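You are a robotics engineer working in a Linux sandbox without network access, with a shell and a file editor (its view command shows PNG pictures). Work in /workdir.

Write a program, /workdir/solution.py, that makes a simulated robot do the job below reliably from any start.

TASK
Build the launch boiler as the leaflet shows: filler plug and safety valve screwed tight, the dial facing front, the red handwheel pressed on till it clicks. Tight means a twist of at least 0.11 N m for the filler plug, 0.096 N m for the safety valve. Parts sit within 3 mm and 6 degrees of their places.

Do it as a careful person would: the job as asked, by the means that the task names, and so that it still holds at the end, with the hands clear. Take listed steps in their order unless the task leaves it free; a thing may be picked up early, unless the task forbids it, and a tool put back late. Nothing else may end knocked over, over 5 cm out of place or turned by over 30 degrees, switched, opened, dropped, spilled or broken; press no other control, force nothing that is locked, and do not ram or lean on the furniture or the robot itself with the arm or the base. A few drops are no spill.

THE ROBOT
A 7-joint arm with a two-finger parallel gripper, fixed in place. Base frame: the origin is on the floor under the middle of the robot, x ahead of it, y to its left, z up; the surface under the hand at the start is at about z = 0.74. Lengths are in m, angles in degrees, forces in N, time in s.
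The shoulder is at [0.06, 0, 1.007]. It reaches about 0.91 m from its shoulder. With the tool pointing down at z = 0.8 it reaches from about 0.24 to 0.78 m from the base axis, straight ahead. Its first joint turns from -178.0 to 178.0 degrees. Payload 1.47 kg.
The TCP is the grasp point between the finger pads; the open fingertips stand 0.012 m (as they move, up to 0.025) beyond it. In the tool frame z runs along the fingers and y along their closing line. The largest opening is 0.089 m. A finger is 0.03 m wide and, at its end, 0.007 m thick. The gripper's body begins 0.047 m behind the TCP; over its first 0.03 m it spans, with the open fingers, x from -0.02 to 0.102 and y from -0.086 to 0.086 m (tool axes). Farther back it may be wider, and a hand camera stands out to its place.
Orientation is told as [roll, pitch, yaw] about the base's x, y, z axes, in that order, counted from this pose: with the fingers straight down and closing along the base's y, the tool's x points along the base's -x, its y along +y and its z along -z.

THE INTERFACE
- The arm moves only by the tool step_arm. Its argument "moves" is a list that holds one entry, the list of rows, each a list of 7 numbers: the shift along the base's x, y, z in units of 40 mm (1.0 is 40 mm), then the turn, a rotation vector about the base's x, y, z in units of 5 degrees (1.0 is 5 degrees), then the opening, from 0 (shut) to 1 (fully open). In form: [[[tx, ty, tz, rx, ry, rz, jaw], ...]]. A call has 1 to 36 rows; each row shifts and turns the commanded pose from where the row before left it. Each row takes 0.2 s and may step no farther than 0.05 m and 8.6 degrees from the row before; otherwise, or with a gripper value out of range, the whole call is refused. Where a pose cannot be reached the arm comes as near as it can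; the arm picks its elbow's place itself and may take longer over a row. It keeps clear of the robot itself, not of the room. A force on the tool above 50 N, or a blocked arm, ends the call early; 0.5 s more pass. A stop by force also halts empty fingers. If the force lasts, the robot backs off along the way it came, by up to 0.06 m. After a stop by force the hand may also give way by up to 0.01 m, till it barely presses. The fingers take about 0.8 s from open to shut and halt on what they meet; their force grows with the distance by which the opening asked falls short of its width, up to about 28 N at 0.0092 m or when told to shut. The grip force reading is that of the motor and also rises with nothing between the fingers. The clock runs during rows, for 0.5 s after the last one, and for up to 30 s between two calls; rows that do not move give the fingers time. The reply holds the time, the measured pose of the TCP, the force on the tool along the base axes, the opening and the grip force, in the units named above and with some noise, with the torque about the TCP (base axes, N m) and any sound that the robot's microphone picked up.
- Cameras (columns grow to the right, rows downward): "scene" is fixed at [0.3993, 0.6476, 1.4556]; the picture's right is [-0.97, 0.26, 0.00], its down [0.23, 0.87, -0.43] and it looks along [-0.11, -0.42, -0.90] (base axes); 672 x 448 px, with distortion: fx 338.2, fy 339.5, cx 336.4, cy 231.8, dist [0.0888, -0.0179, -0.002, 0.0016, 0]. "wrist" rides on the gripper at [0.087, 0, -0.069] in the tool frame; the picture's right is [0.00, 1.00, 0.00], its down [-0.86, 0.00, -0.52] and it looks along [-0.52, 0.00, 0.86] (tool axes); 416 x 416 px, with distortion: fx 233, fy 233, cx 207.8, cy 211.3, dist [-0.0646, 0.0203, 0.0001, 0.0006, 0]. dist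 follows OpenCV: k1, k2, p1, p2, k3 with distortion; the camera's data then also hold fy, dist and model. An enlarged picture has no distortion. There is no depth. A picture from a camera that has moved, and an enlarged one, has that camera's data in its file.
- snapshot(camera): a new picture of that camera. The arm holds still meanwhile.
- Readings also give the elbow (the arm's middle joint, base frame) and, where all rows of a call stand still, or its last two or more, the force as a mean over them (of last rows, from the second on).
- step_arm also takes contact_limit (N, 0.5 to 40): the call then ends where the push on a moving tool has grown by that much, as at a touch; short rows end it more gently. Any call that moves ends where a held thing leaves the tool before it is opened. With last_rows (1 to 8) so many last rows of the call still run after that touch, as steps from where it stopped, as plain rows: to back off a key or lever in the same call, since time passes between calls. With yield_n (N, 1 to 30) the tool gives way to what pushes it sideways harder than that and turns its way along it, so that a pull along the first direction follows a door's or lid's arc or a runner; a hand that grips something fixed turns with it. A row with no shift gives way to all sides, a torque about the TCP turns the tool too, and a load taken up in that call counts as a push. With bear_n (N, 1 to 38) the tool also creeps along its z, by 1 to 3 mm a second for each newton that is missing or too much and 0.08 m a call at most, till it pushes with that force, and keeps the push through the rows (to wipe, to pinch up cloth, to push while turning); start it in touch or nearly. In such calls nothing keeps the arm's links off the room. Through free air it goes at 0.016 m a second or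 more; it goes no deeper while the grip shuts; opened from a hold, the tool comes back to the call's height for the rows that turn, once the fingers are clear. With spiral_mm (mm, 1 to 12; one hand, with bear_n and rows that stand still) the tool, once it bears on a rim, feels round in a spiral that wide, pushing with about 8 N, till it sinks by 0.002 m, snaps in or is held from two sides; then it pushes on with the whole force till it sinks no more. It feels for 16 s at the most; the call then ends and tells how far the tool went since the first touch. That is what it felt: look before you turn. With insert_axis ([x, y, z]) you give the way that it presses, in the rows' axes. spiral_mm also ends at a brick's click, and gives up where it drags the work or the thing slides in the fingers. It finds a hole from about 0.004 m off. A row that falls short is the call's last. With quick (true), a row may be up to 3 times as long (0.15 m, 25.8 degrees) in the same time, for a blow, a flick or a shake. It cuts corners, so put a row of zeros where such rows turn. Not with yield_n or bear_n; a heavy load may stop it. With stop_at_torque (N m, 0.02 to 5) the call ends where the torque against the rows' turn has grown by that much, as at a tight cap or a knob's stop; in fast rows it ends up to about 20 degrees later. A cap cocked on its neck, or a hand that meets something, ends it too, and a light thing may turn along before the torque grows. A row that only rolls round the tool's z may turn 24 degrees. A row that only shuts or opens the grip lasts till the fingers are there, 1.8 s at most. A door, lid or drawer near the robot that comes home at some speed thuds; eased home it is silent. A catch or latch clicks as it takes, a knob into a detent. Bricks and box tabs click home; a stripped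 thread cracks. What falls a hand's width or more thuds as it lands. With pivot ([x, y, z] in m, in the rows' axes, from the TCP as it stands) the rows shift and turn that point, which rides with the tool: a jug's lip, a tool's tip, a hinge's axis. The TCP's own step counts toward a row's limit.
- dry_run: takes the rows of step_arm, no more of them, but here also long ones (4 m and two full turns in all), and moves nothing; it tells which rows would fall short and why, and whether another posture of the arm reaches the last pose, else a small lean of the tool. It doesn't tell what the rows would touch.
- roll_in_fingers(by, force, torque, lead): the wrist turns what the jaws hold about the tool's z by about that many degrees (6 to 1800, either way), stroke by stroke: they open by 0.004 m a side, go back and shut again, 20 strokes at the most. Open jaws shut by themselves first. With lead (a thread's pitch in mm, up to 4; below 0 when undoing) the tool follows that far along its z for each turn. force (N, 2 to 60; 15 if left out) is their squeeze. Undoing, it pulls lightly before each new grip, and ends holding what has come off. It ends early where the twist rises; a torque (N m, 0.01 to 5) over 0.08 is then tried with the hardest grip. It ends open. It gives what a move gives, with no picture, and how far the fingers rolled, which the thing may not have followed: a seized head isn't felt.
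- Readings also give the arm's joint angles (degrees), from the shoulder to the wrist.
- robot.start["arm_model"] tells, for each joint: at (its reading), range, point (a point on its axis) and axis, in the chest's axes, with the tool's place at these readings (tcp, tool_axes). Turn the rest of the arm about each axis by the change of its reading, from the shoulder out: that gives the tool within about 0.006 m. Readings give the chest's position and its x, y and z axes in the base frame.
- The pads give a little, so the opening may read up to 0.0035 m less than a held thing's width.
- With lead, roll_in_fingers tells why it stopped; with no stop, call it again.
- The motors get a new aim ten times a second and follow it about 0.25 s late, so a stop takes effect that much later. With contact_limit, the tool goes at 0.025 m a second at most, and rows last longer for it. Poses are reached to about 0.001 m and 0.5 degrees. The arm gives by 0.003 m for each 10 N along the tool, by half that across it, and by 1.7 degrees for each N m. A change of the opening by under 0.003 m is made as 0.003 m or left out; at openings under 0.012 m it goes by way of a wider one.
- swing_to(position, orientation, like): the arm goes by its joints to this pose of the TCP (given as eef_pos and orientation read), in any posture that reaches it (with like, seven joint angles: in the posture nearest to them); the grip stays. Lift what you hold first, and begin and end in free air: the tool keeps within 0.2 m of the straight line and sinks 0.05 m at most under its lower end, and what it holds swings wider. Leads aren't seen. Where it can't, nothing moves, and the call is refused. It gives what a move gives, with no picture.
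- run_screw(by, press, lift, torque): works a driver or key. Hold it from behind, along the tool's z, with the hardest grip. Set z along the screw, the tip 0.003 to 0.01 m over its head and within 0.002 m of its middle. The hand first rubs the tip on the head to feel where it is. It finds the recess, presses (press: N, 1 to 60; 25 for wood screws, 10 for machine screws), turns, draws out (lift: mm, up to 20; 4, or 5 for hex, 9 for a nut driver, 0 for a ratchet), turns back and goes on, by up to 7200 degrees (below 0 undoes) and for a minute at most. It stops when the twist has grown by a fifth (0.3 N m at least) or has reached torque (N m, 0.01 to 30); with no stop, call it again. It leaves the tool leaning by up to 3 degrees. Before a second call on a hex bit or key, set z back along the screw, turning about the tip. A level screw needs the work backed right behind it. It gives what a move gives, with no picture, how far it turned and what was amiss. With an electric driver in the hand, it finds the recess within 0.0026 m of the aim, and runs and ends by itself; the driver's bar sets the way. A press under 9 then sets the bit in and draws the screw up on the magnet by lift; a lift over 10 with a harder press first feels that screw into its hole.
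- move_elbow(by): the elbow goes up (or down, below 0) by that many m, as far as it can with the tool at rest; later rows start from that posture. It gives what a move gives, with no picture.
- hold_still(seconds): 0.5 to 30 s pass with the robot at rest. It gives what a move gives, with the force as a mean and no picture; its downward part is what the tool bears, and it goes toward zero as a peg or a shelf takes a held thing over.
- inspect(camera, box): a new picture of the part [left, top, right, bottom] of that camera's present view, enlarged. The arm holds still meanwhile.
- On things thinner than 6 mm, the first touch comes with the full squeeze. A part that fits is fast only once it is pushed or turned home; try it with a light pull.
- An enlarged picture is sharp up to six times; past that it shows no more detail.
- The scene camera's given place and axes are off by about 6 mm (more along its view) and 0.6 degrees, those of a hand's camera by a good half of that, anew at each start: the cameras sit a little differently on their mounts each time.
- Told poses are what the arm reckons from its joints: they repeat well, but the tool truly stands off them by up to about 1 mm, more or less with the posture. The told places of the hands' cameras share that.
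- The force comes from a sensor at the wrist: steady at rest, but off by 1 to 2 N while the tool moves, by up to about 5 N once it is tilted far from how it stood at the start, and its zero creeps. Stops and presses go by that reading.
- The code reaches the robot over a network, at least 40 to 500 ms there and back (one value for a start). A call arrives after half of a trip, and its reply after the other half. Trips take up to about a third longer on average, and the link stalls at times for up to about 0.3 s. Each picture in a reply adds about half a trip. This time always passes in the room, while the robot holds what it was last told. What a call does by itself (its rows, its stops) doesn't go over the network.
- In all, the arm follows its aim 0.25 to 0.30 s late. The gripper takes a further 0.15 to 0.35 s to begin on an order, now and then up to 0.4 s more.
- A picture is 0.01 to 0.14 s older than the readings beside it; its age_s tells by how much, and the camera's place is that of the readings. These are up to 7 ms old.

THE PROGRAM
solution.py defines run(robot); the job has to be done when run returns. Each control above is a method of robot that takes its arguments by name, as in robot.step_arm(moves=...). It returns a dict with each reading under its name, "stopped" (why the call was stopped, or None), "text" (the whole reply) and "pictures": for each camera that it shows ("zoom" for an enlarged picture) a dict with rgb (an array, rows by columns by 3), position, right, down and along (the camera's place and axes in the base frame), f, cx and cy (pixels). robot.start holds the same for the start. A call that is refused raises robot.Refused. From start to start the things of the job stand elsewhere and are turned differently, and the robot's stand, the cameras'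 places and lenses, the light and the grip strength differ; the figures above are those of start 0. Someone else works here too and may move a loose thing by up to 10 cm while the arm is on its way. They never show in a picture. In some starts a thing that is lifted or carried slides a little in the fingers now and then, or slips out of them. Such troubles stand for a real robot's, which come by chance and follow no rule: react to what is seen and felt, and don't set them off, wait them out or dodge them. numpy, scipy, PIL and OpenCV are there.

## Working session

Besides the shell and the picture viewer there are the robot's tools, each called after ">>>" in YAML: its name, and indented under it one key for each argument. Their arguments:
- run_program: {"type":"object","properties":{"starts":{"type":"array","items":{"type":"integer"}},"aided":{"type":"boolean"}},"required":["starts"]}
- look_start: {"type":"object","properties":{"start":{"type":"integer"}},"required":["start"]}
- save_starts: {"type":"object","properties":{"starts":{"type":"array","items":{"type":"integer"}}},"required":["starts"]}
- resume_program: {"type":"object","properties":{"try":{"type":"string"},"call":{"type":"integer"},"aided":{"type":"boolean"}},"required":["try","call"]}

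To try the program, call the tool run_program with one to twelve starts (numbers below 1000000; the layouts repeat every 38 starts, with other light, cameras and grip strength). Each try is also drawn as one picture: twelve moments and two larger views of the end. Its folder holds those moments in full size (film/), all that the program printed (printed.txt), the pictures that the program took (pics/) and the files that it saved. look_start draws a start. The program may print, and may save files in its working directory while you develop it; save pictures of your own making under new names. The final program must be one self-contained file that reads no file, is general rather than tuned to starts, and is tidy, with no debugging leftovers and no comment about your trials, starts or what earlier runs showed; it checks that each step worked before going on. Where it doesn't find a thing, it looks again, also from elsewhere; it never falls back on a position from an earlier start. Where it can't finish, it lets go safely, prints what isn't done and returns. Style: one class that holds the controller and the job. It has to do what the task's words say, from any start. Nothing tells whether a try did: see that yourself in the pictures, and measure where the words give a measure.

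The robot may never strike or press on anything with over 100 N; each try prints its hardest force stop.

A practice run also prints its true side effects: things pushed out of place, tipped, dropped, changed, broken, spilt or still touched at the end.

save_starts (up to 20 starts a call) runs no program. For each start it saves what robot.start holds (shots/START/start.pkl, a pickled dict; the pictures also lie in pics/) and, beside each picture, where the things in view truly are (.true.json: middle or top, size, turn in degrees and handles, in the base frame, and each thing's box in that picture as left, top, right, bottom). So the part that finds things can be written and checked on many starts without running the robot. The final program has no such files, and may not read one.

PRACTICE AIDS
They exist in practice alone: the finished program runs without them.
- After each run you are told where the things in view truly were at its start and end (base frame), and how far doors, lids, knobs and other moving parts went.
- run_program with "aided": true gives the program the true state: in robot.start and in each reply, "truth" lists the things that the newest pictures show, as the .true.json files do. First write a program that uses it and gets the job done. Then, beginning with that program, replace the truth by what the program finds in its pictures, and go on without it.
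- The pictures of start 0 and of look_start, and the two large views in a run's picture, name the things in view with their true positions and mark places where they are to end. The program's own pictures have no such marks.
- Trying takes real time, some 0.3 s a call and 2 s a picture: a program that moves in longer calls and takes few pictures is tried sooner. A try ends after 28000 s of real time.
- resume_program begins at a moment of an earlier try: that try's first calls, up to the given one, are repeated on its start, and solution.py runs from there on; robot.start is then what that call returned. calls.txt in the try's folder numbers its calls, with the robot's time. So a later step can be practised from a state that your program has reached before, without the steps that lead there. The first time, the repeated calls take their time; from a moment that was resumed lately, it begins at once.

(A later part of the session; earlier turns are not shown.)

```bash
cd /workdir && cat src/10_geometry.py src/20_kit.py
```

```text
"""Builds the launch boiler of the leaflet.

Every part has a small solid model. Poses are found by fitting the models' edges to pictures
of the hand camera, grips are chosen by testing the hand against the models, and each part is
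looked at before it is taken, while it is held and after it is set in.
Lengths are in mm and angles in degrees; poses are 4 x 4 matrices.
"""
from collections import Counter
from functools import lru_cache
from itertools import islice
from types import SimpleNamespace

import cv2
import numpy as np
from scipy.spatial import cKDTree
from scipy.spatial.transform import Rotation
from scipy.special import expit

X, Y, Z = np.eye(3)
CORNERS = np.array(list(np.ndindex(2, 2, 2)), bool)


# ------------------------------------------------------------------ poses

def unit(v):
    v = np.asarray(v, float)
    return v / np.maximum(np.linalg.norm(v, axis=-1, keepdims=True), 1e-12)


def pose(position=(0, 0, 0), rotation=None):
    T = np.eye(4)
    T[:3, 3] = position
    if rotation is not None:
        T[:3, :3] = rotation
    return T


def shift(x=0.0, y=0.0, z=0.0):
    return pose((x, y, z))


def turn(axis, degrees):
    return pose(rotation=cv2.Rodrigues(unit(axis) * np.radians(degrees))[0])


def inverse(T):
    return pose(-T[:3, :3].T @ T[:3, 3], T[:3, :3].T)


def moved(T, points):
    return np.asarray(points) @ T[:3, :3].T + T[:3, 3]


def rotation_vector(R):
    return Rotation.from_matrix(R[:3, :3]).as_rotvec(degrees=True)


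def angle_between(a, b):
    return float(np.degrees(np.arccos(np.clip(unit(a) @ unit(b), -1, 1))))


def heading(v):
    return float(np.degrees(np.arctan2(v[1], v[0])))


def swing(a, b):
    """The shortest turn that takes direction a to direction b."""
    axis = np.cross(a, b)
    if np.linalg.norm(axis) < 1e-9:
        axis = np.cross(a, X if abs(unit(a)[0]) < 0.9 else Y)
    return turn(axis, angle_between(a, b))


def nudged(T, step):
    """T after a small shift (mm) and turn (radians) along its own axes."""
    return T @ pose(step[:3], cv2.Rodrigues(np.array(step[3:6], float))[0])


def departure(start, T):
    """The step that nudges the start to T."""
    away = inverse(start) @ T
    return np.r_[away[:3, 3], np.radians(rotation_vector(away))]


def apart(a, b):
    """How far two poses are apart, in mm or degrees, whichever is more."""
    step = departure(a, b)
    return max(np.linalg.norm(step[:3]), np.degrees(np.linalg.norm(step[3:])))


def about(point, T):
    """The turn T, made about a point."""
    return pose(point) @ T @ pose(-np.asarray(point))


# ------------------------------------------------------------------ solids

def lathe(profile, paint, frame=np.eye(4), smooth=()):
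    """A solid of revolution; the profile's (radius, height) points run from the bottom outward and up."""
    profile = np.array(profile, float)
    around = np.linspace(0, 2 * np.pi, 17)
    rings = np.stack([np.outer(profile[:, 0], np.cos(around)), np.outer(profile[:, 0], np.sin(around)),
                      np.outer(profile[:, 1], np.ones(17))], -1)
    faces = np.stack([rings[:-1, :-1], rings[:-1, 1:], rings[1:, 1:], rings[1:, :-1]], 2).reshape(-1, 4, 3)
    points, tangents = [np.zeros((0, 3))], [np.zeros((0, 3))]
    for index, (radius, height) in enumerate(profile):
        if radius > 0 and index not in smooth:
            a = np.linspace(0, 2 * np.pi, max(12, int(radius * 3.5)), endpoint=False)
            points.append(np.c_[radius * np.cos(a), radius * np.sin(a), 0 * a + height])
            tangents.append(np.c_[-np.sin(a), np.cos(a), 0 * a])
    flanks = [np.zeros((0, 4))]
    for a, b in zip(profile[:-1], profile[1:]):
        if b[1] > a[1]:
            count = max(1, round(np.linalg.norm(b - a) / 1.8))
            share = (np.arange(count)[:, None] + 0.5) / count
            flanks.append(np.c_[a + share * (b - a), np.tile(unit(b - a), (count, 1))])
    return SimpleNamespace(faces=moved(frame, faces), points=moved(frame, np.vstack(points)), paint=paint,
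                           tangents=np.vstack(tangents) @ frame[:3, :3].T, flanks=np.vstack(flanks), frame=frame)


def prism(outline, low, high, paint, frame=np.eye(4), smooth=(), fan=None, spacing=1.8):
    """An anticlockwise outline drawn out along z; all of the outline is in sight of the point `fan`."""
    outline = np.array(outline, float)
    fan = outline.mean(0) if fan is None else fan
    faces, lines = [], []
    for index, (a, b) in enumerate(zip(outline, np.roll(outline, -1, 0))):
        a0, b0, a1, b1 = [*a, low], [*b, low], [*a, high], [*b, high]
        faces.append([a0, b0, b1, a1])
        lines += [(a0, b0), (a1, b1)] + ([] if index in smooth else [(a0, a1)])
        if len(outline) > 4:
            faces += [[a1, b1, [*fan, high], [*fan, high]], [b0, a0, [*fan, low], [*fan, low]]]
    if len(outline) == 4:
        faces += [[[*p, high] for p in outline], [[*p, low] for p in outline[::-1]]]
    points, tangents = [], []
    for a, b in np.array(lines, float):
        count = max(1, round(np.linalg.norm(b - a) / spacing))
        points.append(a + (np.arange(count)[:, None] + 0.5) / count * (b - a))
        tangents.append(np.tile(unit(b - a), (count, 1)))
    return SimpleNamespace(faces=moved(frame, np.array(faces, float)), points=moved(frame, np.vstack(points)),
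                           tangents=np.vstack(tangents) @ frame[:3, :3].T, flanks=(), paint=paint)


def block(xs, ys, zs, paint, spacing=1.8):
    (x0, x1), (y0, y1), (z0, z1) = sorted(xs), sorted(ys), sorted(zs)
    return prism([(x0, y0), (x1, y0), (x1, y1), (x0, y1)], z0, z1, paint, spacing=spacing)


def rod(a, b, radius, paint):
    a, b = np.array(a, float), np.array(b, float)
    length = np.linalg.norm(b - a)
    return lathe([(radius, 0), (radius, length)], paint, pose(a) @ swing(Z, b - a), smooth=(0, 1))


def hexagon(flats, low, high, paint, frame=np.eye(4)):
    a = np.radians(np.arange(0, 360, 60))
    return prism(np.c_[np.cos(a), np.sin(a)] * flats / 3 ** 0.5, low, high, paint, frame)


def model(*solids, grain=2.5):
    """Solids joined to a thing: faces, sharp edges, round flanks and points spread over its skin."""
    faces = np.vstack([s.faces for s in solids])
    normals = unit(np.cross(faces[:, 2] - faces[:, 0], faces[:, 3] - faces[:, 1]))
    paints = np.concatenate([[s.paint] * len(s.faces) for s in solids])
    skin, owner = [], []
    for index, (a, b, c, d) in enumerate(faces):
        spans = np.linalg.norm([b - a + c - d, d - a + c - b], axis=1) / 2
        u, v = (((np.arange(n) + 0.5) / n) for n in np.maximum(1, np.round(spans / grain)).astype(int))
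        u, v = u[:, None, None], v[None, :, None]
        skin.append(((a + u * (b - a)) * (1 - v) + (d + u * (c - d)) * v).reshape(-1, 3))
        owner += [index] * len(skin[-1])
    skin, points = np.vstack(skin), np.vstack([s.points for s in solids])
    low, high = faces.reshape(-1, 3).min(0), faces.reshape(-1, 3).max(0)
    return SimpleNamespace(faces=faces, normals=normals, paints=paints, points=points, rounds=[s for s in solids if len(s.flanks)],
                           tangents=np.vstack([s.tangents for s in solids]), skin=skin, skin_normals=normals[owner],
                           skin_paints=paints[owner], cloud=np.vstack([skin, points]), low=low, high=high,
                           middle=(low + high) / 2, reach=float(np.linalg.norm(faces - (low + high) / 2, axis=2).max()))


def hidden(shape, eye, points, slack=0.8):
    """Which of the points the shape hides from the eye; both are in the shape's frame."""
    depth = np.einsum('ij,ij->i', shape.normals, shape.faces[:, 0] - eye)
    front = depth < 0
    corners = shape.faces[front] - eye
    walls = np.cross(np.roll(corners, -1, 1), corners).astype(np.float32)
    length = np.linalg.norm(points - eye, axis=1)
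    rays = ((points - eye) / length[:, None]).astype(np.float32).T
    hit = (shape.normals[front] / depth[front, None]).astype(np.float32) @ rays > 1 / (length - slack).astype(np.float32)
    for k in range(4):
        hit &= walls[:, k] @ rays >= 0
    return hit.any(0)


def visible_edges(shape, eye, most=600):
    """Points and tangents of the shape's edges and outlines that are in sight of the eye."""
    points, tangents = [shape.points], [shape.tangents]
    for solid in shape.rounds:
        e = moved(inverse(solid.frame), eye)
        r, z, dr, dz = solid.flanks.T
        cosine = (r - dr / dz * (z - e[2])) / max(np.hypot(e[0], e[1]), 1e-6)
        seen = abs(cosine) < 1
        for side in (1, -1):
            a = np.arctan2(e[1], e[0]) + side * np.arccos(cosine[seen])
            points.append(moved(solid.frame, np.c_[r[seen] * np.cos(a), r[seen] * np.sin(a), z[seen]]))
            tangents.append(np.c_[dr[seen] * np.cos(a), dr[seen] * np.sin(a), dz[seen]] @ solid.frame[:3, :3].T)
    points, tangents = np.vstack(points), np.vstack(tangents)
    if len(points) > 2 * most:
        some = np.linspace(0, len(points) - 1, 2 * most).astype(int)
        points, tangents = points[some], tangents[some]
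    seen = ~hidden(shape, eye, points)
    return points[seen], tangents[seen]


# ------------------------------------------------------------------ the kit

def wall(a, b, side, height):
    """A socket's wall from a to b, 3 mm thick to the given side, with a lead-in on its inner face."""
    a, b = (np.array([*p, 0.0]) for p in ((a, b) if side > 0 else (b, a)))
    along = unit(b - a)
    return prism([(0, 0), (3, 0), (3, height), (1.3, height), (0, height - 1.8)], 0, np.linalg.norm(b - a), 'brass',
                 pose(a, np.c_[np.cross(Z, along), Z, along]), spacing=2.5)


def bedplate_model():
    solids = [SLAB, lathe([(21.9, 0), (21.9, 6.6), (19.7, 6.6), (18.4, 4.6), (18.4, 0)], 'brass', shift(156.6))]
    for s in (1, -1):
        solids.append(wall((s * 42.6, -18.5), (s * 42.6, 18.5), -s, 6))
        for u in (1, -1):
            solids += [wall((s * 62.3 + u * 6.4, -39.5), (s * 62.3 + u * 6.4, 39.5), -u, 10),
                       wall((s * 62.3 - 6.4, u * 36.5), (s * 62.3 + 6.4, u * 36.5), u, 10),
                       wall((s * 32.5, u * 15.5), (s * 42.6, u * 15.5), u * s, 6)]
            solids += [wall((s * 34.6, u * 31.2 + w * 2.3), (s * 50.7, u * 31.2 + w * 2.3), w * s, 8.8) for w in (1, -1)]
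    return model(*solids, grain=4)


def barrel_model():
    lengthwise = turn(Y, 90)
    solids = [lathe([(0, -96), (23, -95), (27, -92), (27, 73)], 'copper', lengthwise, smooth=(1, 3)),
              lathe([(27, 73), (27, 106), (22.5, 109.4), (0, 109.4)], 'black', lengthwise, smooth=(0,)),
              block((-89.8, -75.2), (-7.3, 7.3), (22, 36.1), 'brass'),
              lathe([(10, 24), (10, 36), (6, 36), (6, 27)], 'brass', shift(-42.7), smooth=(0,)),
              lathe([(8.4, 24), (8.4, 36), (4.4, 36), (4.4, 27)], 'brass', shift(3.5), smooth=(0,)),
              lathe([(16, 20), (16, 30), (9, 30), (9, 40.6), (7.5, 42.3), (0, 42.3)], 'brass', shift(46.5), smooth=(0,)),
              lathe([(15, 20), (15, 30), (0, 30)], 'black', shift(89.6), smooth=(0,)),
              lathe([(9, 30), (9, 42.7), (7.5, 44.4), (0, 44.4)], 'steel', shift(89.6)),
              lathe([(0, 0.3), (6.8, 0.3), (6.8, 17.3), (4.7, 17.3), (3.5, 15.8), (3.5, 9)], 'brass', shift(116.7))]
    for s in (1, -1):
        solids.append(lathe([(27, -2.5), (29.5, -1.4), (29.5, 1.4), (27, 2.5)], 'brass', shift(s * 72.6) @ lengthwise))
        solids += [block((s * 56, s * 68), (u * 25, u * 35), (-5.4, -0.6), 'brass') for u in (1, -1)]
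    return model(*solids, grain=4)


def burner_model():
    collars = [lathe([(8, 16.5), (8, 24), (7.3, 24), (6.3, 23), (6.3, 17.5), (0, 17.5)], 'brass', shift(x)) for x in (-24, 24)]
    return model(block((-42, 42), (-15, 15), (0, 16.5), 'brass'), *collars, lathe([(4.7, 16.5), (4.7, 20.5), (0, 20.5)], 'brass'))


def saddle_model():
    hollow = [(27 * np.sin(a), 63.2 - 27 * np.cos(a)) for a in np.linspace(1, -1, 9) * np.arccos(5.2 / 27)]
    return model(prism([(-36, 0), (36, 0), (36, 58), *hollow, (-36, 58)], -6, 6, 'black', turn(Z, 90) @ turn(X, 90),
                       smooth=range(4, 11), fan=(0, 2)))


def shield_model():
    holes = [lathe([(3.75, 2), (3.75, -2)], 'steel', pose(centre) @ turn(X, 90)) for centre in HOLES]
    return model(block((-50, 50), (-2, 2), (0, 50), 'steel'), *holes)


def dial_model():
    case = shift(z=37) @ turn(X, 90)
    return model(lathe([(0, -6.1), (14.1, -6.1), (15, -5.2), (15, 5.2), (14.1, 6.1), (13.1, 6.1)], 'brass', case),
                 lathe([(13.1, 6.1), (0, 6.1)], 'white', case, smooth=(0,)),
                 lathe([(3, 13.5), (3, 23)], 'brass', smooth=(1,)), hexagon(11.6, 9.6, 13.5, 'brass'),
                 block((-4, 4), (-4, 4), (0, 9.6), 'brass'))


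def bend_model():
    solids = []
    for s in (1, -1):
        corner = [(s * (10 + 10 * np.cos(a)), 0, 37 + 10 * np.sin(a)) for a in np.radians([0, 30, 60, 90])]
        path = [(s * 20, 0, 18), *corner, (0, 0, 47)]
        solids += [rod(a, b, 3, 'copper') for a, b in zip(path, path[1:])]
        solids += [hexagon(10, 9, 18, 'brass', shift(s * 20)), lathe([(0, 0), (3, 0), (3, 9)], 'copper', shift(s * 20))]
    return model(*solids)


def rack_model():
    """The holders on the board, in the board's frame: on its top, under the middle of the bedplate's sockets."""
    solids = [lathe([(outer, 0), (outer, 9), (inner, 9), (inner, 2), (0, 2)], 'brown', shift(x, y))
              for x, y, outer, inner in ((236.9, -23.2, 12, 6), (236.9, -91.3, 11, 4.5),
                                         (277.3, -167, 10, 3.5), (317.3, -167, 10, 3.5))]
    for s in (1, -1):
        solids += [block((300.2 + s * 4.3, 300.2 + s * 12.3), (-35.6, -11), (0, 9), 'brown'),
                   block((296, 304.4), (-23.3 + s * 4.3, -23.3 + s * 12.3), (0, 9), 'brown')]
        solids += [block((x + s * 6.4, x + s * 11), (20, 60), (0, 8), 'brown') for x in (-158, -216.5)]
        solids += [block((-243.2 + s * 50.5, -243.2 + s * 55), (y - 10, y + 10), (0, 9), 'brown') for y in (-51.5, -103)]
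        for u in (1, -1):
            solids += [block((-243.2 + s * 35, -243.2 + s * 55), (y + u * 2.3, y + u * 6.5), (0, 9), 'brown') for y in (-51.5, -103)]
            solids += [block((31 + s * 56, 31 + s * 68), (-146 + u * 28, -146 + u * 36), (0, 28), 'brown'),
                       block((31 + s * 28, 31 + s * 44), (-146 + u * 27.5, -146 + u * 38), (0, 20), 'brown')]
    return model(*solids)


BOARD_THICKNESS = 12
HOLES = np.array([(x, 0, 31 if x % 18 else 17) for x in range(-36, 37, 9)], float)
SLAB = block((-102.3, 186.6), (-55, 55), (-12, 0), 'grey', spacing=4)
# Until the table has been looked over, the arm stays clear of this cover over the parts and the leaflet.
UNSEEN = np.array([(x, y, max(95, 1.75 * (y - 110))) for x in range(-420, 480, 15) for y in range(-250, 270, 8)], float)
SHAPES = {
    'board': model(block((-328.2, 412.5), (-202.8, 107.4), (-BOARD_THICKNESS, 0), 'wood', spacing=4), grain=1000),
    'leaflet': model(block((-210, 210), (0, 2), (0, 297), 'white', spacing=6), grain=8),
    'racks': rack_model(),
    'bedplate': bedplate_model(),
    'barrel': barrel_model(),
    'burner': burner_model(),
    'saddle': saddle_model(),
    'dial': dial_model(),
    'bend': bend_model(),
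    'shield': shield_model(),
    'wick': model(lathe([(0, 0), (5, 0), (6, 1), (6, 15), (5, 16), (0, 16)], 'white'), grain=2),
    'plug': model(lathe([(0, 0), (5.5, 0), (5.5, 7), (9, 7), (9, 10), (11, 10), (11, 22), (0, 22)], 'brass')),
    'valve': model(lathe([(0, 0), (4, 0), (4, 7.4)], 'brass'), hexagon(15.2, 7.4, 19.1, 'brass'),
                   lathe([(5.9, 19.1), (5.9, 31.7), (3.7, 33.7), (1.4, 33.7)], 'brass'),
                   lathe([(1.4, 33.7), (1.4, 38.5), (2.5, 38.5), (2.5, 41), (0, 41)], 'steel'), grain=2),
    'dome': model(lathe([(0, 14), (9.3, 14), (9.3, 1.4), (10.5, 0), (15, 0), (15, 19), (14.1, 24), (12.1, 27.8),
                         (9.3, 30.3), (6, 31.5), (6, 33), (3, 33)], 'brass', smooth=(5, 6, 7, 8)),
                  lathe([(3, 33), (3, 41.1), (2.2, 42), (0, 42)], 'steel')),
    'wheel': model(lathe([(12.5, 0), (14.5, 0), (16, 1.5), (16, 7.3), (14.5, 8.8), (12.5, 8.8), (11.5, 7.8), (11.5, 1), (12.5, 0)],
                         'red', smooth=(8,)),
                   lathe([(3.1, 0), (6.6, 0), (6.6, 8.8), (3.1, 8.8), (3.1, 0)], 'red', smooth=(4,))),
    'separator': model(lathe([(0, 0), (16.9, 0), (18, 1.1), (18, 62), (17, 62), (16, 60.9), (16, 3), (0, 3)], 'brass')),
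    'separator top': model(lathe([(0, 0), (14.4, 0), (15.6, 1.2), (15.6, 7), (19, 7), (19, 11.9), (18, 13), (8, 13)], 'black'),
                           lathe([(8, 13), (8, 25.3), (7.4, 26), (4.8, 26), (3.5, 24.5), (3.5, 17), (0, 17)], 'brass', smooth=(0,))),
    'funnel': model(lathe([(9.2, 1.3), (10.5, 0), (14.8, 0), (14.8, 3.3), (11.2, 3.3), (11.2, 80), (10.4, 80), (9.2, 78.7),
                           (9.2, 1.3)], 'black', smooth=(8,))),
    'funnel top': model(lathe([(7.2, 0), (8.2, 0), (8.9, 0.7), (8.9, 7.3), (11.6, 7.3), (11.6, 9.6), (15, 13), (15, 21),
                               (12.9, 21), (7.2, 12), (7.2, 0)], 'copper', smooth=(10,))),
}


def across(axis, width, height=0.0):
    """Two places on a part that the fingers can close on: along the axis, about a point at this height on the part's z."""
    return SimpleNamespace(axis=axis, width=width, level=height * axis[2] + width / 2)


def endwise(length):
    return across(Z, length, length / 2)


def traits(paint, rivals, lands, entry, turns=24, ends=1):
    """What the job needs to know of a kind of part.

    rivals: how many patches of its paint are tried as its place; lands: where it can be held; entry: how deep it goes
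    into its place; turns, ends: in how many turns about z, and with how many ends up, it fits."""
    flips = (np.eye(4), turn(X, 180))[:ends]
    return SimpleNamespace(paint=paint, rivals=rivals, lands=lands, entry=entry, round=turns > 2,
                           turns=[turn(Z, 360 * k / turns) for k in range(turns)], flips=flips)


KINDS = {
    'burner': traits('brass', 6, [across(Y, 30), across(X, 84)], 6, turns=2),
    'wick': traits('white', 8, [across(Y, 12), endwise(16)], 6, ends=2),
    'saddle': traits('black', 5, [across(X, 12), across(Y, 72), endwise(58)], 10, turns=2),
    'shield': traits('steel', 0, [across(Y, 4), endwise(50)], 8.4, turns=2),
    'barrel': traits('copper', 3, [across(turn(X, roll)[:3, 1], 54) for roll in np.arange(-67.5, 91, 22.5)], 22, turns=1),
    'plug': traits('brass', 16, [across(Y, 22), endwise(22)], 3.8),
    'valve': traits('brass', 18, [across(Y, 15.2), across(X, 17.55), across(Y, 11.8), across(X, 11.8)], 3.8, turns=6),
    'dome': traits('brass', 12, [across(Y, 30)], 12.3),
    'dial': traits('brass', 14, [across(Y, 12.2), endwise(52)]
                   + [across(turn(Y, a)[:3, 0], 30, 37) for a in (0, 22.5, -22.5, 45, -45)], 9, turns=1),
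    'wheel': traits('red', 2, [across(Y, 32), endwise(8.8)], 5.5, ends=2),
    'separator': traits('brass', 7, [across(Y, 36), endwise(62)], 6.6),
    'separator top': traits('black', 6, [across(Y, 16), across(Y, 38), endwise(26)], 7),
    'bend': traits('copper', 6, [across(Y, 6), across(X, 46), across(X, 51.55)], 9, turns=2),
    'funnel': traits('black', 6, [across(Y, 22.4)], 14.4),
    'funnel top': traits('copper', 5, [across(Y, 30), endwise(21)], 7.3),
}
# The leaflet's steps in their order: each part, what it sits on, and where.
STEPS = [
    ('burner', 'bedplate', shift(0, 0, 0.2)),
    ('wick 1', 'burner', shift(-24, 0, 18.2)),
    ('wick 2', 'burner', shift(24, 0, 18.2)),
    ('saddle 1', 'bedplate', shift(62.2, 0, 0.3)),
    ('saddle 2', 'bedplate', shift(-62.2, 0, 0.3)),
    ('shield 1', 'bedplate', shift(0, 31.1, 0.3)),
    ('shield 2', 'bedplate', shift(0, -31.1, 0.3)),
    ('barrel', 'bedplate', shift(0, 0, 63.7)),
    ('plug', 'barrel', shift(-42.7, 0, 29.4)),
    ('valve', 'barrel', shift(3.5, 0, 29.3)),
    ('dome', 'barrel', shift(46.5, 0, 30.2)),
    ('dial', 'barrel', shift(-82.5, 0, 27.7)),
    ('wheel', 'dome', shift(0, 0, 34.4)),
    ('separator', 'bedplate', shift(156.6, 0, 0.4)),
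    ('separator top', 'separator', shift(0, 0, 55.2)),
    ('bend', 'barrel', shift(136.65, 0, 8.3)),
    ('funnel', 'barrel', shift(89.6, 0, 30.6)),
    ('funnel top', 'funnel', shift(0, 0, 72)),
]
HOSTS = {name: host for name, host, _ in STEPS}
SEATS = {name: seat for name, _, seat in STEPS}
# How far (mm along x, y, z; degrees about them) a built part may be from where it is thought to be.
PLAY = {'bedplate': (1e-3,) * 6, 'barrel': (1.5, 0.2, 0.1, 0.1, 0.02, 0.1), 'burner': (0.5, 0.5, 0.02, 0.02, 0.02, 0.5)}
SNUG = (0.2, 0.2, 0.02, 0.1, 0.1, 0.1)
# How far a part stands over its place until it is screwed or pressed home, and the twists (N m) that count as tight.
PROUD = {'plug': 2.9, 'valve': 3.2, 'wheel': 2.0}
TWISTS = {'plug': 0.11, 'valve': 0.096}
# The parts that start in holders of their own, and where those are on the board.
RACKED = {'saddle 1': shift(-158, 40), 'saddle 2': shift(-216.5, 40), 'shield 1': shift(-243.2, -51.5),
          'shield 2': shift(-243.2, -103), 'barrel': shift(31, -146, 33.2), 'bend': shift(297.3, -167, 2)}
LOOSE = [name.rstrip(' 12') for name, _, _ in STEPS if name not in RACKED]
```

```bash
cd /workdir && cat src/25_robot.py src/30_vision.py
```

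```text
# ------------------------------------------------------------------ hand and arm

OPEN = 88.9
TOOL_DOWN = pose(rotation=np.diag([-1.0, 1.0, -1.0]))


def tip_reach(width):
    """How far the fingertips stand beyond the TCP; they swing on links."""
    return np.sqrt(55 ** 2 - (width / 2 - 9) ** 2) - 29.8


def finger_boxes(width):
    """One finger's pad, plate and rib, as (x, y, z) ranges in the tool's frame."""
    y, z = width / 2, tip_reach(width)
    return [((-14.5, 14.5), (y, y + 2), (z - 39.2, z - 2.1)), ((-15.7, 15.7), (y + 2, y + 6.9), (z - 41, z)),
            ((-7.7, 7.7), (y + 6.9, y + 13.8), (z - 38, z - 11))]


def hand_boxes(width):
    """The half of the hand that lies at positive y, from the finger to the wrist."""
    y, z = width / 2, tip_reach(width)
    return np.array(finger_boxes(width) + [
        ((-16, 16), (y + 1, y + 19), (z - 56, z - 36)), ((-16, 16), (min(y, 12), y + 19), (-60, z - 50)),
        ((-16, 16), (0, y + 42), (-100, z - 54)), ((-24, 24), (0, 55), (-77, -47)), ((-39, 39), (0, 60), (-150, -77)),
        ((-52, 52), (0, 66), (-290, -150)), ((66, 118), (0, 19), (-112, -57)), ((30, 80), (0, 9), (-135, -75)),
        ((-58, -30), (0, 28), (-118, -76))])


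@lru_cache(64)
def hand_model(width, boxes=8):
    return model(*[block(x, np.multiply(y, s), z, 'black', spacing=1.8 if boxes <= 3 else 30)
                   for x, y, z in hand_boxes(width)[:boxes] for s in (1, -1)], grain=1000)


def hand_gaps(tool, width, cloud, offsets=np.zeros((1, 3)), boxes=slice(None), most=15.0):
    """The least distance between the points and the hand, for each offset along its x and z; below zero if inside it."""
    p = np.float32(tool[:3, :3].T @ cloud.T - (tool[:3, 3] @ tool[:3, :3])[:, None])
    p[1] = abs(p[1])
    ranges, offsets = np.float32(hand_boxes(width)[boxes]), np.float32(offsets)
    wide = ranges + np.c_[offsets.min(0) - most, offsets.max(0) + most]
    p = p[:, ((p > wide[..., :1].min(0)) & (p < wide[..., 1:].max(0))).all(0)]
    gaps = np.full(len(offsets), most)
    for box, bounds in zip(ranges, wide):
        near = p[:, ((p > bounds[:, :1]) & (p < bounds[:, 1:])).all(0)] - box.mean(1, keepdims=True)
        if near.size:
            half = (box[:, 1] - box[:, 0]) / 2
            x, z = (abs(near[k] - offsets[:, k, None]) - half[k] for k in (0, 2))
            gaps = np.minimum(gaps, np.maximum(np.maximum(x, z, out=x), abs(near[1]) - half[1], out=x).min(1))
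    return gaps


@lru_cache(64)
def hand_corners(width):
    corners = np.array([np.meshgrid(*box) for box in hand_boxes(width)]).reshape(-1, 3, 8).transpose(0, 2, 1).reshape(-1, 3)
    return np.vstack([corners, corners * (1, -1, 1)])


def arm_model(start):
    told = start['arm_model']
    chest = pose(np.array(start['chest position']) * 1000, np.array(start['chest axes']).T)
    limits = np.array(told['range'], float) + (4, -4)
    limits[3] = 26, 166
    tool = pose(np.array(told['tcp']) * 1000, Rotation.from_matrix(np.array(told['tool_axes']).T).as_matrix())
    return SimpleNamespace(at=np.array(told['at']), limits=limits, points=moved(chest, np.array(told['point']) * 1000),
                           axes=unit(np.array(told['axis']) @ chest[:3, :3].T), tool=chest @ tool)


def forward(arm, joints):
    """The tool's pose, and a point and the axis of each joint."""
    R, t = np.eye(3), np.zeros(3)
    points, axes = np.empty((7, 3)), np.empty((7, 3))
    for k, vector in enumerate(arm.axes * np.radians(joints - arm.at)[:, None]):
        points[k], axes[k] = R @ arm.points[k] + t, R @ arm.axes[k]
        R = R @ cv2.Rodrigues(vector)[0]
        t = points[k] - R @ arm.points[k]
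    return pose(t, R) @ arm.tool, points, axes


def joints_for(arm, tool, seed=None):
    """Joint angles that reach the pose with the elbow up, or None."""
    if seed is None:
        wrist = tool[:3, 3] - 250 * tool[:3, 2] - arm.points[0]
        joints = np.array([heading(wrist), 10, 0, 110, 0, 60, 0.0])
        rest = forward(arm, joints)[0][:3, :3].T @ tool[:3, :3]
        joints[6] = heading((rest[0, 0] + rest[1, 1], rest[1, 0] - rest[0, 1]))
    else:
        joints = np.array(seed, float)
    ease = np.array([1, 1, 0.4, 1, 1, 1, 1])
    for _ in range(30):
        now, points, axes = forward(arm, joints)
        error = np.r_[tool[:3, 3] - now[:3, 3], 300 * cv2.Rodrigues(tool[:3, :3] @ now[:3, :3].T)[0].ravel()]
        if np.linalg.norm(error) < 0.3:
            if seed is None:
                joints[6] = (joints[6] + 180) % 360 - 180
            return joints if arm.limits[6, 0] < joints[6] < arm.limits[6, 1] else None
        J = np.vstack([np.cross(axes, now[:3, 3] - points).T, 300 * axes.T]) * ease
        step = ease * (J.T @ np.linalg.solve(J @ J.T + 30 * np.eye(6), error))
        joints += np.degrees(step) * min(1, 0.5 / abs(step).max())
        joints[:6] = np.clip(joints[:6], *arm.limits[:6].T)
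    return None


def awkwardness(joints):
    """How near a posture comes to the limits of the wrist and elbow, and to the wrist's dead point."""
    if joints is None:
        return np.inf
    return (max(0, abs(joints[6]) - 130) / 20 + max(0, 45 - joints[3]) / 20 + max(0, joints[3] - 152) / 10
            + max(0, 25 - joints[5]) / 12 + max(0, abs(joints[4]) - 60) / 30)


def lean_cost(tool):
    """What it costs to lean the tool from straight down."""
    lean = np.degrees(np.arccos(np.clip(-tool[2, 2], -1, 1)))
    return (lean / 45) ** 2 if lean < 85 else np.inf


def between(a, b, step=12.0, step_degrees=4.0):
    """Poses on the straight way from a to b, with b but without a."""
    way, vector = b[:3, 3] - a[:3, 3], cv2.Rodrigues(b[:3, :3] @ a[:3, :3].T)[0].ravel()
    count = max(1, int(np.ceil(max(np.linalg.norm(way) / step, np.degrees(np.linalg.norm(vector)) / step_degrees))))
    return [pose(a[:3, 3] + way * s, cv2.Rodrigues(vector * s)[0] @ a[:3, :3]) for s in np.arange(1, count + 1) / count]


def along(way):
    """Poses on a way of straight legs, without its first."""
    return [T for a, b in zip(way, way[1:]) for T in between(a, b)]


def land_points(kind, axis, width, level):
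    """Points midway between two pads that close on a part along the axis at the given width, where they touch it."""
    shape = SHAPES[kind]
    ends = np.stack([shape.faces, np.roll(shape.faces, 1, 1)], 2).reshape(-1, 2, 3)
    points = [np.linspace(a, b, int(2 * np.linalg.norm(b - a)) + 1) for a, b in ends[(abs(ends @ axis - level) < 0.03).all(1)]]
    points.append(shape.skin[(abs(shape.skin @ axis - level) < 0.03) & (shape.skin_normals @ axis > 0.999)])
    points = (np.vstack(points) - axis * width / 2) * (Z if KINDS[kind].round and axis is not Z else 1)
    return np.unique(np.round(2 * points) / 2, axis=0)


@lru_cache(None)
def holds(kind):
    """The ways to hold a part. Each is an attitude of the tool in the part's frame, with the offsets that suit it."""
    shape, found = SHAPES[kind], []
    heft = 1.0 if kind == 'barrel' else 0.25
    for place in KINDS[kind].lands:
        axis, width = place.axis, place.width
        land, tip = land_points(kind, axis, width, place.level), tip_reach(width)
        middle = shape.middle + axis * ((land[0] - shape.middle) @ axis)
        pitches = np.arange(-172.5, 181, 7.5)
        if KINDS[kind].round:
            pitches = [0] if axis is Z else pitches[pitches >= 0]
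        for pitch in pitches:
            frame = pose(middle) @ turn(axis, pitch) @ swing(Y, axis) @ TOOL_DOWN
            p, own = moved(inverse(frame), land), moved(inverse(frame), shape.cloud)
            xs = np.arange(-30, 31, 3.0) if shape.reach > 25 else np.arange(-20, 21, 2.0)
            offsets = np.array([(x, 0, z - tip) for x in xs for z in p[:, 2].min() + np.r_[4:16:1.0, 16:38:3.0]])
            across, behind = abs(p[:, 0] - offsets[:, :1]), tip + offsets[:, 2:] - p[:, 2]
            touch = np.float32((across < 13.5) & (behind > 3) & (behind < 38))
            count = np.maximum(touch.sum(1, keepdims=True), 1)
            centre = touch @ p / count
            span = np.sqrt(12 * np.maximum(touch @ p ** 2 / count - centre ** 2, 1e-6).sum(1))
            good = (span > 2.4) & (hand_gaps(frame, width, shape.cloud, offsets, slice(3, None), 4.0) > 2.5)
            for point in own[abs(own[:, 1]) > width / 2 + 0.4]:
                good &= (abs(point[0] - offsets[:, 0]) > 16) | (abs(tip + offsets[:, 2] - point[2] - 20.5) > 21)
            depth = np.maximum(tip + offsets[:, 2] - centre[:, 2], 3)
            costs = (3 + heft * np.linalg.norm(centre, axis=1)) / span + abs(centre[:, 0] - offsets[:, 0]) / 60 + 1 / (depth - 2.3)
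            if good.any():
                found += [SimpleNamespace(frame=frame @ side, axis=axis, width=width, pitch=pitch, costs=costs[good],
                                          offsets=moved(side, offsets[good]), centres=moved(side, centre[good]))
                          for side in (turn(Z, 0), turn(Z, 180))]
    return found


# ------------------------------------------------------------------ pictures

PACKING = {np.dtype(np.uint8): 255, np.dtype(np.int16): 4096}


def stitched(tiles):
    """Enlarged pictures from one place, evened out in brightness and joined into one."""
    f = tiles[0]['f']
    spans = [((np.array([(0, 0), t['rgb'].shape[1::-1]]) - (t['cx'], t['cy'])) * f / t['f']) for t in tiles]
    low, high = np.min(spans, axis=(0, 1)), np.max(spans, axis=(0, 1))
    rgb = np.zeros((*np.round(high - low).astype(int)[::-1], 3), np.float32)
    for tile, span in zip(tiles, spans):
        part = cv2.warpAffine(tile['rgb'].astype(np.float32), np.c_[np.eye(2) * f / tile['f'], span[0] - low],
                              rgb.shape[1::-1], borderValue=(np.nan,) * 3)
        both = (rgb[..., 1] > 0) & (part[..., 1] > 20) & (part[..., 1] < 230)
        if both.sum() > 200:
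            part *= np.median(rgb[both, 1] / part[both, 1])
        rgb = np.where(np.isnan(part), rgb, part)
    return {**tiles[0], 'rgb': rgb, 'cx': -low[0], 'cy': -low[1]}


def packed(image, kind=np.uint8):
    """An image in whole numbers, which take less room; `sample` reads it back."""
    return np.rint(image * PACKING[np.dtype(kind)]).astype(kind)


def make_view(picture, lens):
    """An undistorted picture with its camera; `lens` is the correction to the camera's told pose."""
    told = pose(np.array(picture['position']) * 1000,
                Rotation.from_matrix(np.array([picture[k] for k in ('right', 'down', 'along')]).T).as_matrix())
    rgb = cv2.GaussianBlur(picture['rgb'].astype(np.float32), (0, 0), 0.7)
    red, green, blue = np.log(rgb + 25).transpose(2, 0, 1)
    tones = packed(np.dstack([(red + green + blue) / 3, 1.5 * (red - green), 1.2 * (green - blue)]), np.int16)
    return SimpleNamespace(filled=rgb.max(2) > 0, tones=tones, told=told, T=told @ lens, f=picture['f'],
                           centre=np.array([picture['cx'], picture['cy']]), size=np.array(rgb.shape[1::-1]),
                           blockers=[], open=None, paints=None, play=1e-4)


def project(view, points):
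    p = (np.asarray(points) - view.T[:3, 3]) @ view.T[:3, :3]
    return p[..., :2] / np.maximum(p[..., 2:], 1.0) * view.f + view.centre


def onto_level(view, pixels, height):
    """Where the rays through the pixels meet a level plane."""
    pixels = np.asarray(pixels, float)
    rays = np.concatenate([(pixels - view.centre) / view.f, np.ones_like(pixels[..., :1])], -1) @ view.T[:3, :3].T
    return view.T[:3, 3] + rays * (height - view.T[2, 3]) / np.minimum(rays[..., 2:], -1e-3)


def in_sight(view, points, margin=3):
    pixels = project(view, points)
    seen = ((pixels > margin) & (pixels < view.size - 1 - margin)).all(1)
    for shape, T in view.blockers:
        back = inverse(T)
        eye, p = moved(back, view.T[:3, 3]), moved(back, points)
        near = seen & (np.linalg.norm(np.cross(unit(p - eye), shape.middle - eye), axis=1) < shape.reach)
        if near.any():
            seen[near] = ~hidden(shape, eye, p[near])
    return seen


def sample(image, pixels):
    pixels = pixels.astype(np.float32)
    values = cv2.remap(image, pixels[..., 0], pixels[..., 1], cv2.INTER_LINEAR, borderMode=cv2.BORDER_REPLICATE)
    return values / np.float32(PACKING[image.dtype])


def edges_in_view(shape, T, view):
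    points, tangents = visible_edges(shape, moved(inverse(T), view.T[:3, 3]))
    world = moved(T, points)
    slant = np.linalg.norm(np.cross(tangents @ T[:3, :3].T, unit(world - view.T[:3, 3])), axis=1)
    seen = in_sight(view, world) & (slant > 0.25)
    return points[seen], tangents[seen]


def common_shift(merit, across):
    """The one shift in the picture, in steps of the search lines, that brings most of the model onto edges."""
    half = merit.shape[1] // 2
    shifts = np.mgrid[-half:half + 1, -half:half + 1].reshape(2, -1).T
    shifts = shifts[np.linalg.norm(shifts, axis=1) <= half]
    some = slice(None, None, 1 + len(merit) // 250)
    wide = cv2.GaussianBlur(cv2.dilate(merit[some].astype(np.float32) ** 2, np.ones((1, 3))), (5, 1), 0)
    total = np.take_along_axis(wide, np.rint(across[some] @ shifts.T).astype(int) + half, 1).mean(0)
    return shifts[(total * (1 - 0.1 * (shifts ** 2).sum(1) / half ** 2)).argmax()]


def match_edges(view, T, points, tangents, reach):
    """Looks across each model edge, up to `reach` mm, for the picture's edge.

    Gives the gaps in mm, their weights, and how the gaps change with the thing's and the camera's pose."""
    C = inverse(view.T) @ T
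    p, t = moved(C, points), tangents @ C[:3, :3].T
    pixels = p[:, :2] / p[:, 2:] * view.f + view.centre
    along = unit(t[:, :2] * p[:, 2:] - p[:, :2] * t[:, 2:])
    across = np.c_[-along[:, 1], along[:, 0]]
    pixel_size = p[:, 2] / view.f
    spread = max(reach / np.median(pixel_size), 1.5)
    stride = max(1.0, spread / 16)
    steps = np.arange(-np.ceil(spread / stride) - 2, np.ceil(spread / stride) + 3) * stride
    line = pixels[:, None] + steps[None, :, None] * across[:, None]
    side = max(1.5, min(4.0, 0.5 / np.median(pixel_size))) * along[:, None]
    strips = [sample(view.tones, line + k * side) for k in (-1, 0, 1)]
    strip = sum(strips) / 3
    strength = np.linalg.norm(strip[:, 2:] - strip[:, :-2], axis=2)
    slant = np.linalg.norm(strips[2] - strips[0], axis=2)[:, 1:-1] / np.linalg.norm(side[0])
    left, here, right = strength[:, :-2], strength[:, 1:-1], strength[:, 2:]
    merit = here / (here + 0.1) * (here >= left) * (here > right) * (slant[:, 1:-1] < 0.6 * here + 0.01)
    off = steps[2:-2] if reach < 2.5 else 2.5 * (steps[2:-2] - (across @ common_shift(merit, across) * stride)[:, None])
    best = (merit * np.exp(-(off / (0.7 * spread)) ** 2)).argmax(1)
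    pick = np.arange(len(best)), best
    fine = 0.5 * (right[pick] - left[pick]) / np.maximum(2 * here[pick] - left[pick] - right[pick], 1e-6)
    gaps = (steps[2:-2][best] + np.clip(fine, -0.5, 0.5) * stride) * pixel_size
    push = np.c_[across, -(across * p[:, :2]).sum(1) / p[:, 2]]
    own = push @ C[:3, :3]
    return SimpleNamespace(gaps=gaps, weights=merit[pick], pixel_size=pixel_size,
                           by_thing=np.c_[own, np.cross(points, own)], by_camera=-np.c_[push, np.cross(p, push)])


def robust(match, reach):
    scale = np.maximum(0.35 * reach, 0.6 * match.pixel_size)
    return match.weights / (1 + (match.gaps / scale) ** 2) ** 2


def fit(shape, T, views, reaches=(3, 2, 1.2, 0.7, 0.5), give=(5, 5, 5, 10, 10, 10), about=None):
    """Moves the model onto its edges in the views, and each view sideways as far as its play allows.

    `give` is the model's freedom (mm, degrees) along its own axes, or along those of the frame `about`."""
    own = np.eye(4) if about is None else inverse(about) @ T
    R = own[:3, :3]
    carry = np.block([[R, np.cross(own[:3, 3], R.T).T], [0 * R, R]]) / np.r_[give[:3], np.radians(give[3:])][:, None]
    stiffness = np.diag(np.r_[np.zeros(6), np.repeat([view.play for view in views], 2) ** -2.0])
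    stiffness[:6, :6] = carry.T @ carry
    start, slips = T, np.zeros(2 * len(views))
    for reach in reaches:
        seen = [(view, *edges_in_view(shape, T, view)) for view in views]
        for _ in range(3):
            H, g = stiffness.copy(), -stiffness @ np.r_[departure(start, T), slips]
            for k, (view, points, tangents) in enumerate(seen):
                if len(points) > 5:
                    m, columns = match_edges(view, T, points, tangents, reach), np.r_[0:6, 6 + 2 * k, 7 + 2 * k]
                    J, w = np.c_[m.by_thing, m.by_camera[:, :2]], robust(m, reach) / (0.4 + m.pixel_size) ** 2
                    H[np.ix_(columns, columns)] += (J.T * w) @ J
                    g[columns] += (J.T * w) @ m.gaps
            step = np.linalg.solve(H, g)
            T, slips = nudged(T, step[:6]), slips + step[6:]
            for view, slip in zip(views, step[6:].reshape(-1, 2)):
                view.T = view.T @ shift(*slip)
    return T


def edge_support(shape, T, views):
    """The share of the model's edges in sight that lie on an edge of the pictures, and their number."""
    found = count = 0
    for view in views:
        points, tangents = edges_in_view(shape, T, view)
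        if len(points) > 5:
            m = match_edges(view, T, points, tangents, 0.7)
            found += (np.minimum(m.weights / 0.4, 1) * (abs(m.gaps) < 0.35 + 0.5 * m.pixel_size)).sum()
            count += len(points)
    return found / max(count, 1), count


def fit_lens(things, views, lens, reaches, play=(4.0, 0.5)):
    """Fits the camera's seat on the hand together with the things, each a [shape, pose, views, give] list."""
    for view in views:
        view.T = view.told @ lens
    gives = np.array([np.repeat(play, 3)] + [thing[3] for thing in things], float) * np.repeat((1, np.pi / 180), 3)
    starts = [lens] + [thing[1] for thing in things]
    for reach in reaches:
        seen = [[(view, *edges_in_view(shape, T, view)) for view in own] for shape, T, own, _ in things]
        for _ in range(3):
            H = np.diag(gives.ravel() ** -2)
            g = -H @ np.concatenate([departure(start, T) for start, T in zip(starts, [lens] + [thing[1] for thing in things])])
            for k, (_, T, _, _) in enumerate(things):
                columns = np.r_[0:6, 6 + 6 * k:12 + 6 * k]
                for view, points, tangents in seen[k]:
                    if len(points) > 5:
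                        m = match_edges(view, T, points, tangents, reach)
                        J, w = np.c_[m.by_camera, m.by_thing], robust(m, reach) / (0.2 + m.pixel_size) ** 2
                        H[np.ix_(columns, columns)] += (J.T * w) @ J
                        g[columns] += (J.T * w) @ m.gaps
            step = np.linalg.solve(H, g)
            lens = nudged(lens, step[:6])
            for view in views:
                view.T = view.told @ lens
            for k, thing in enumerate(things):
                thing[1] = nudged(thing[1], step[6 + 6 * k:12 + 6 * k])
    return lens
```

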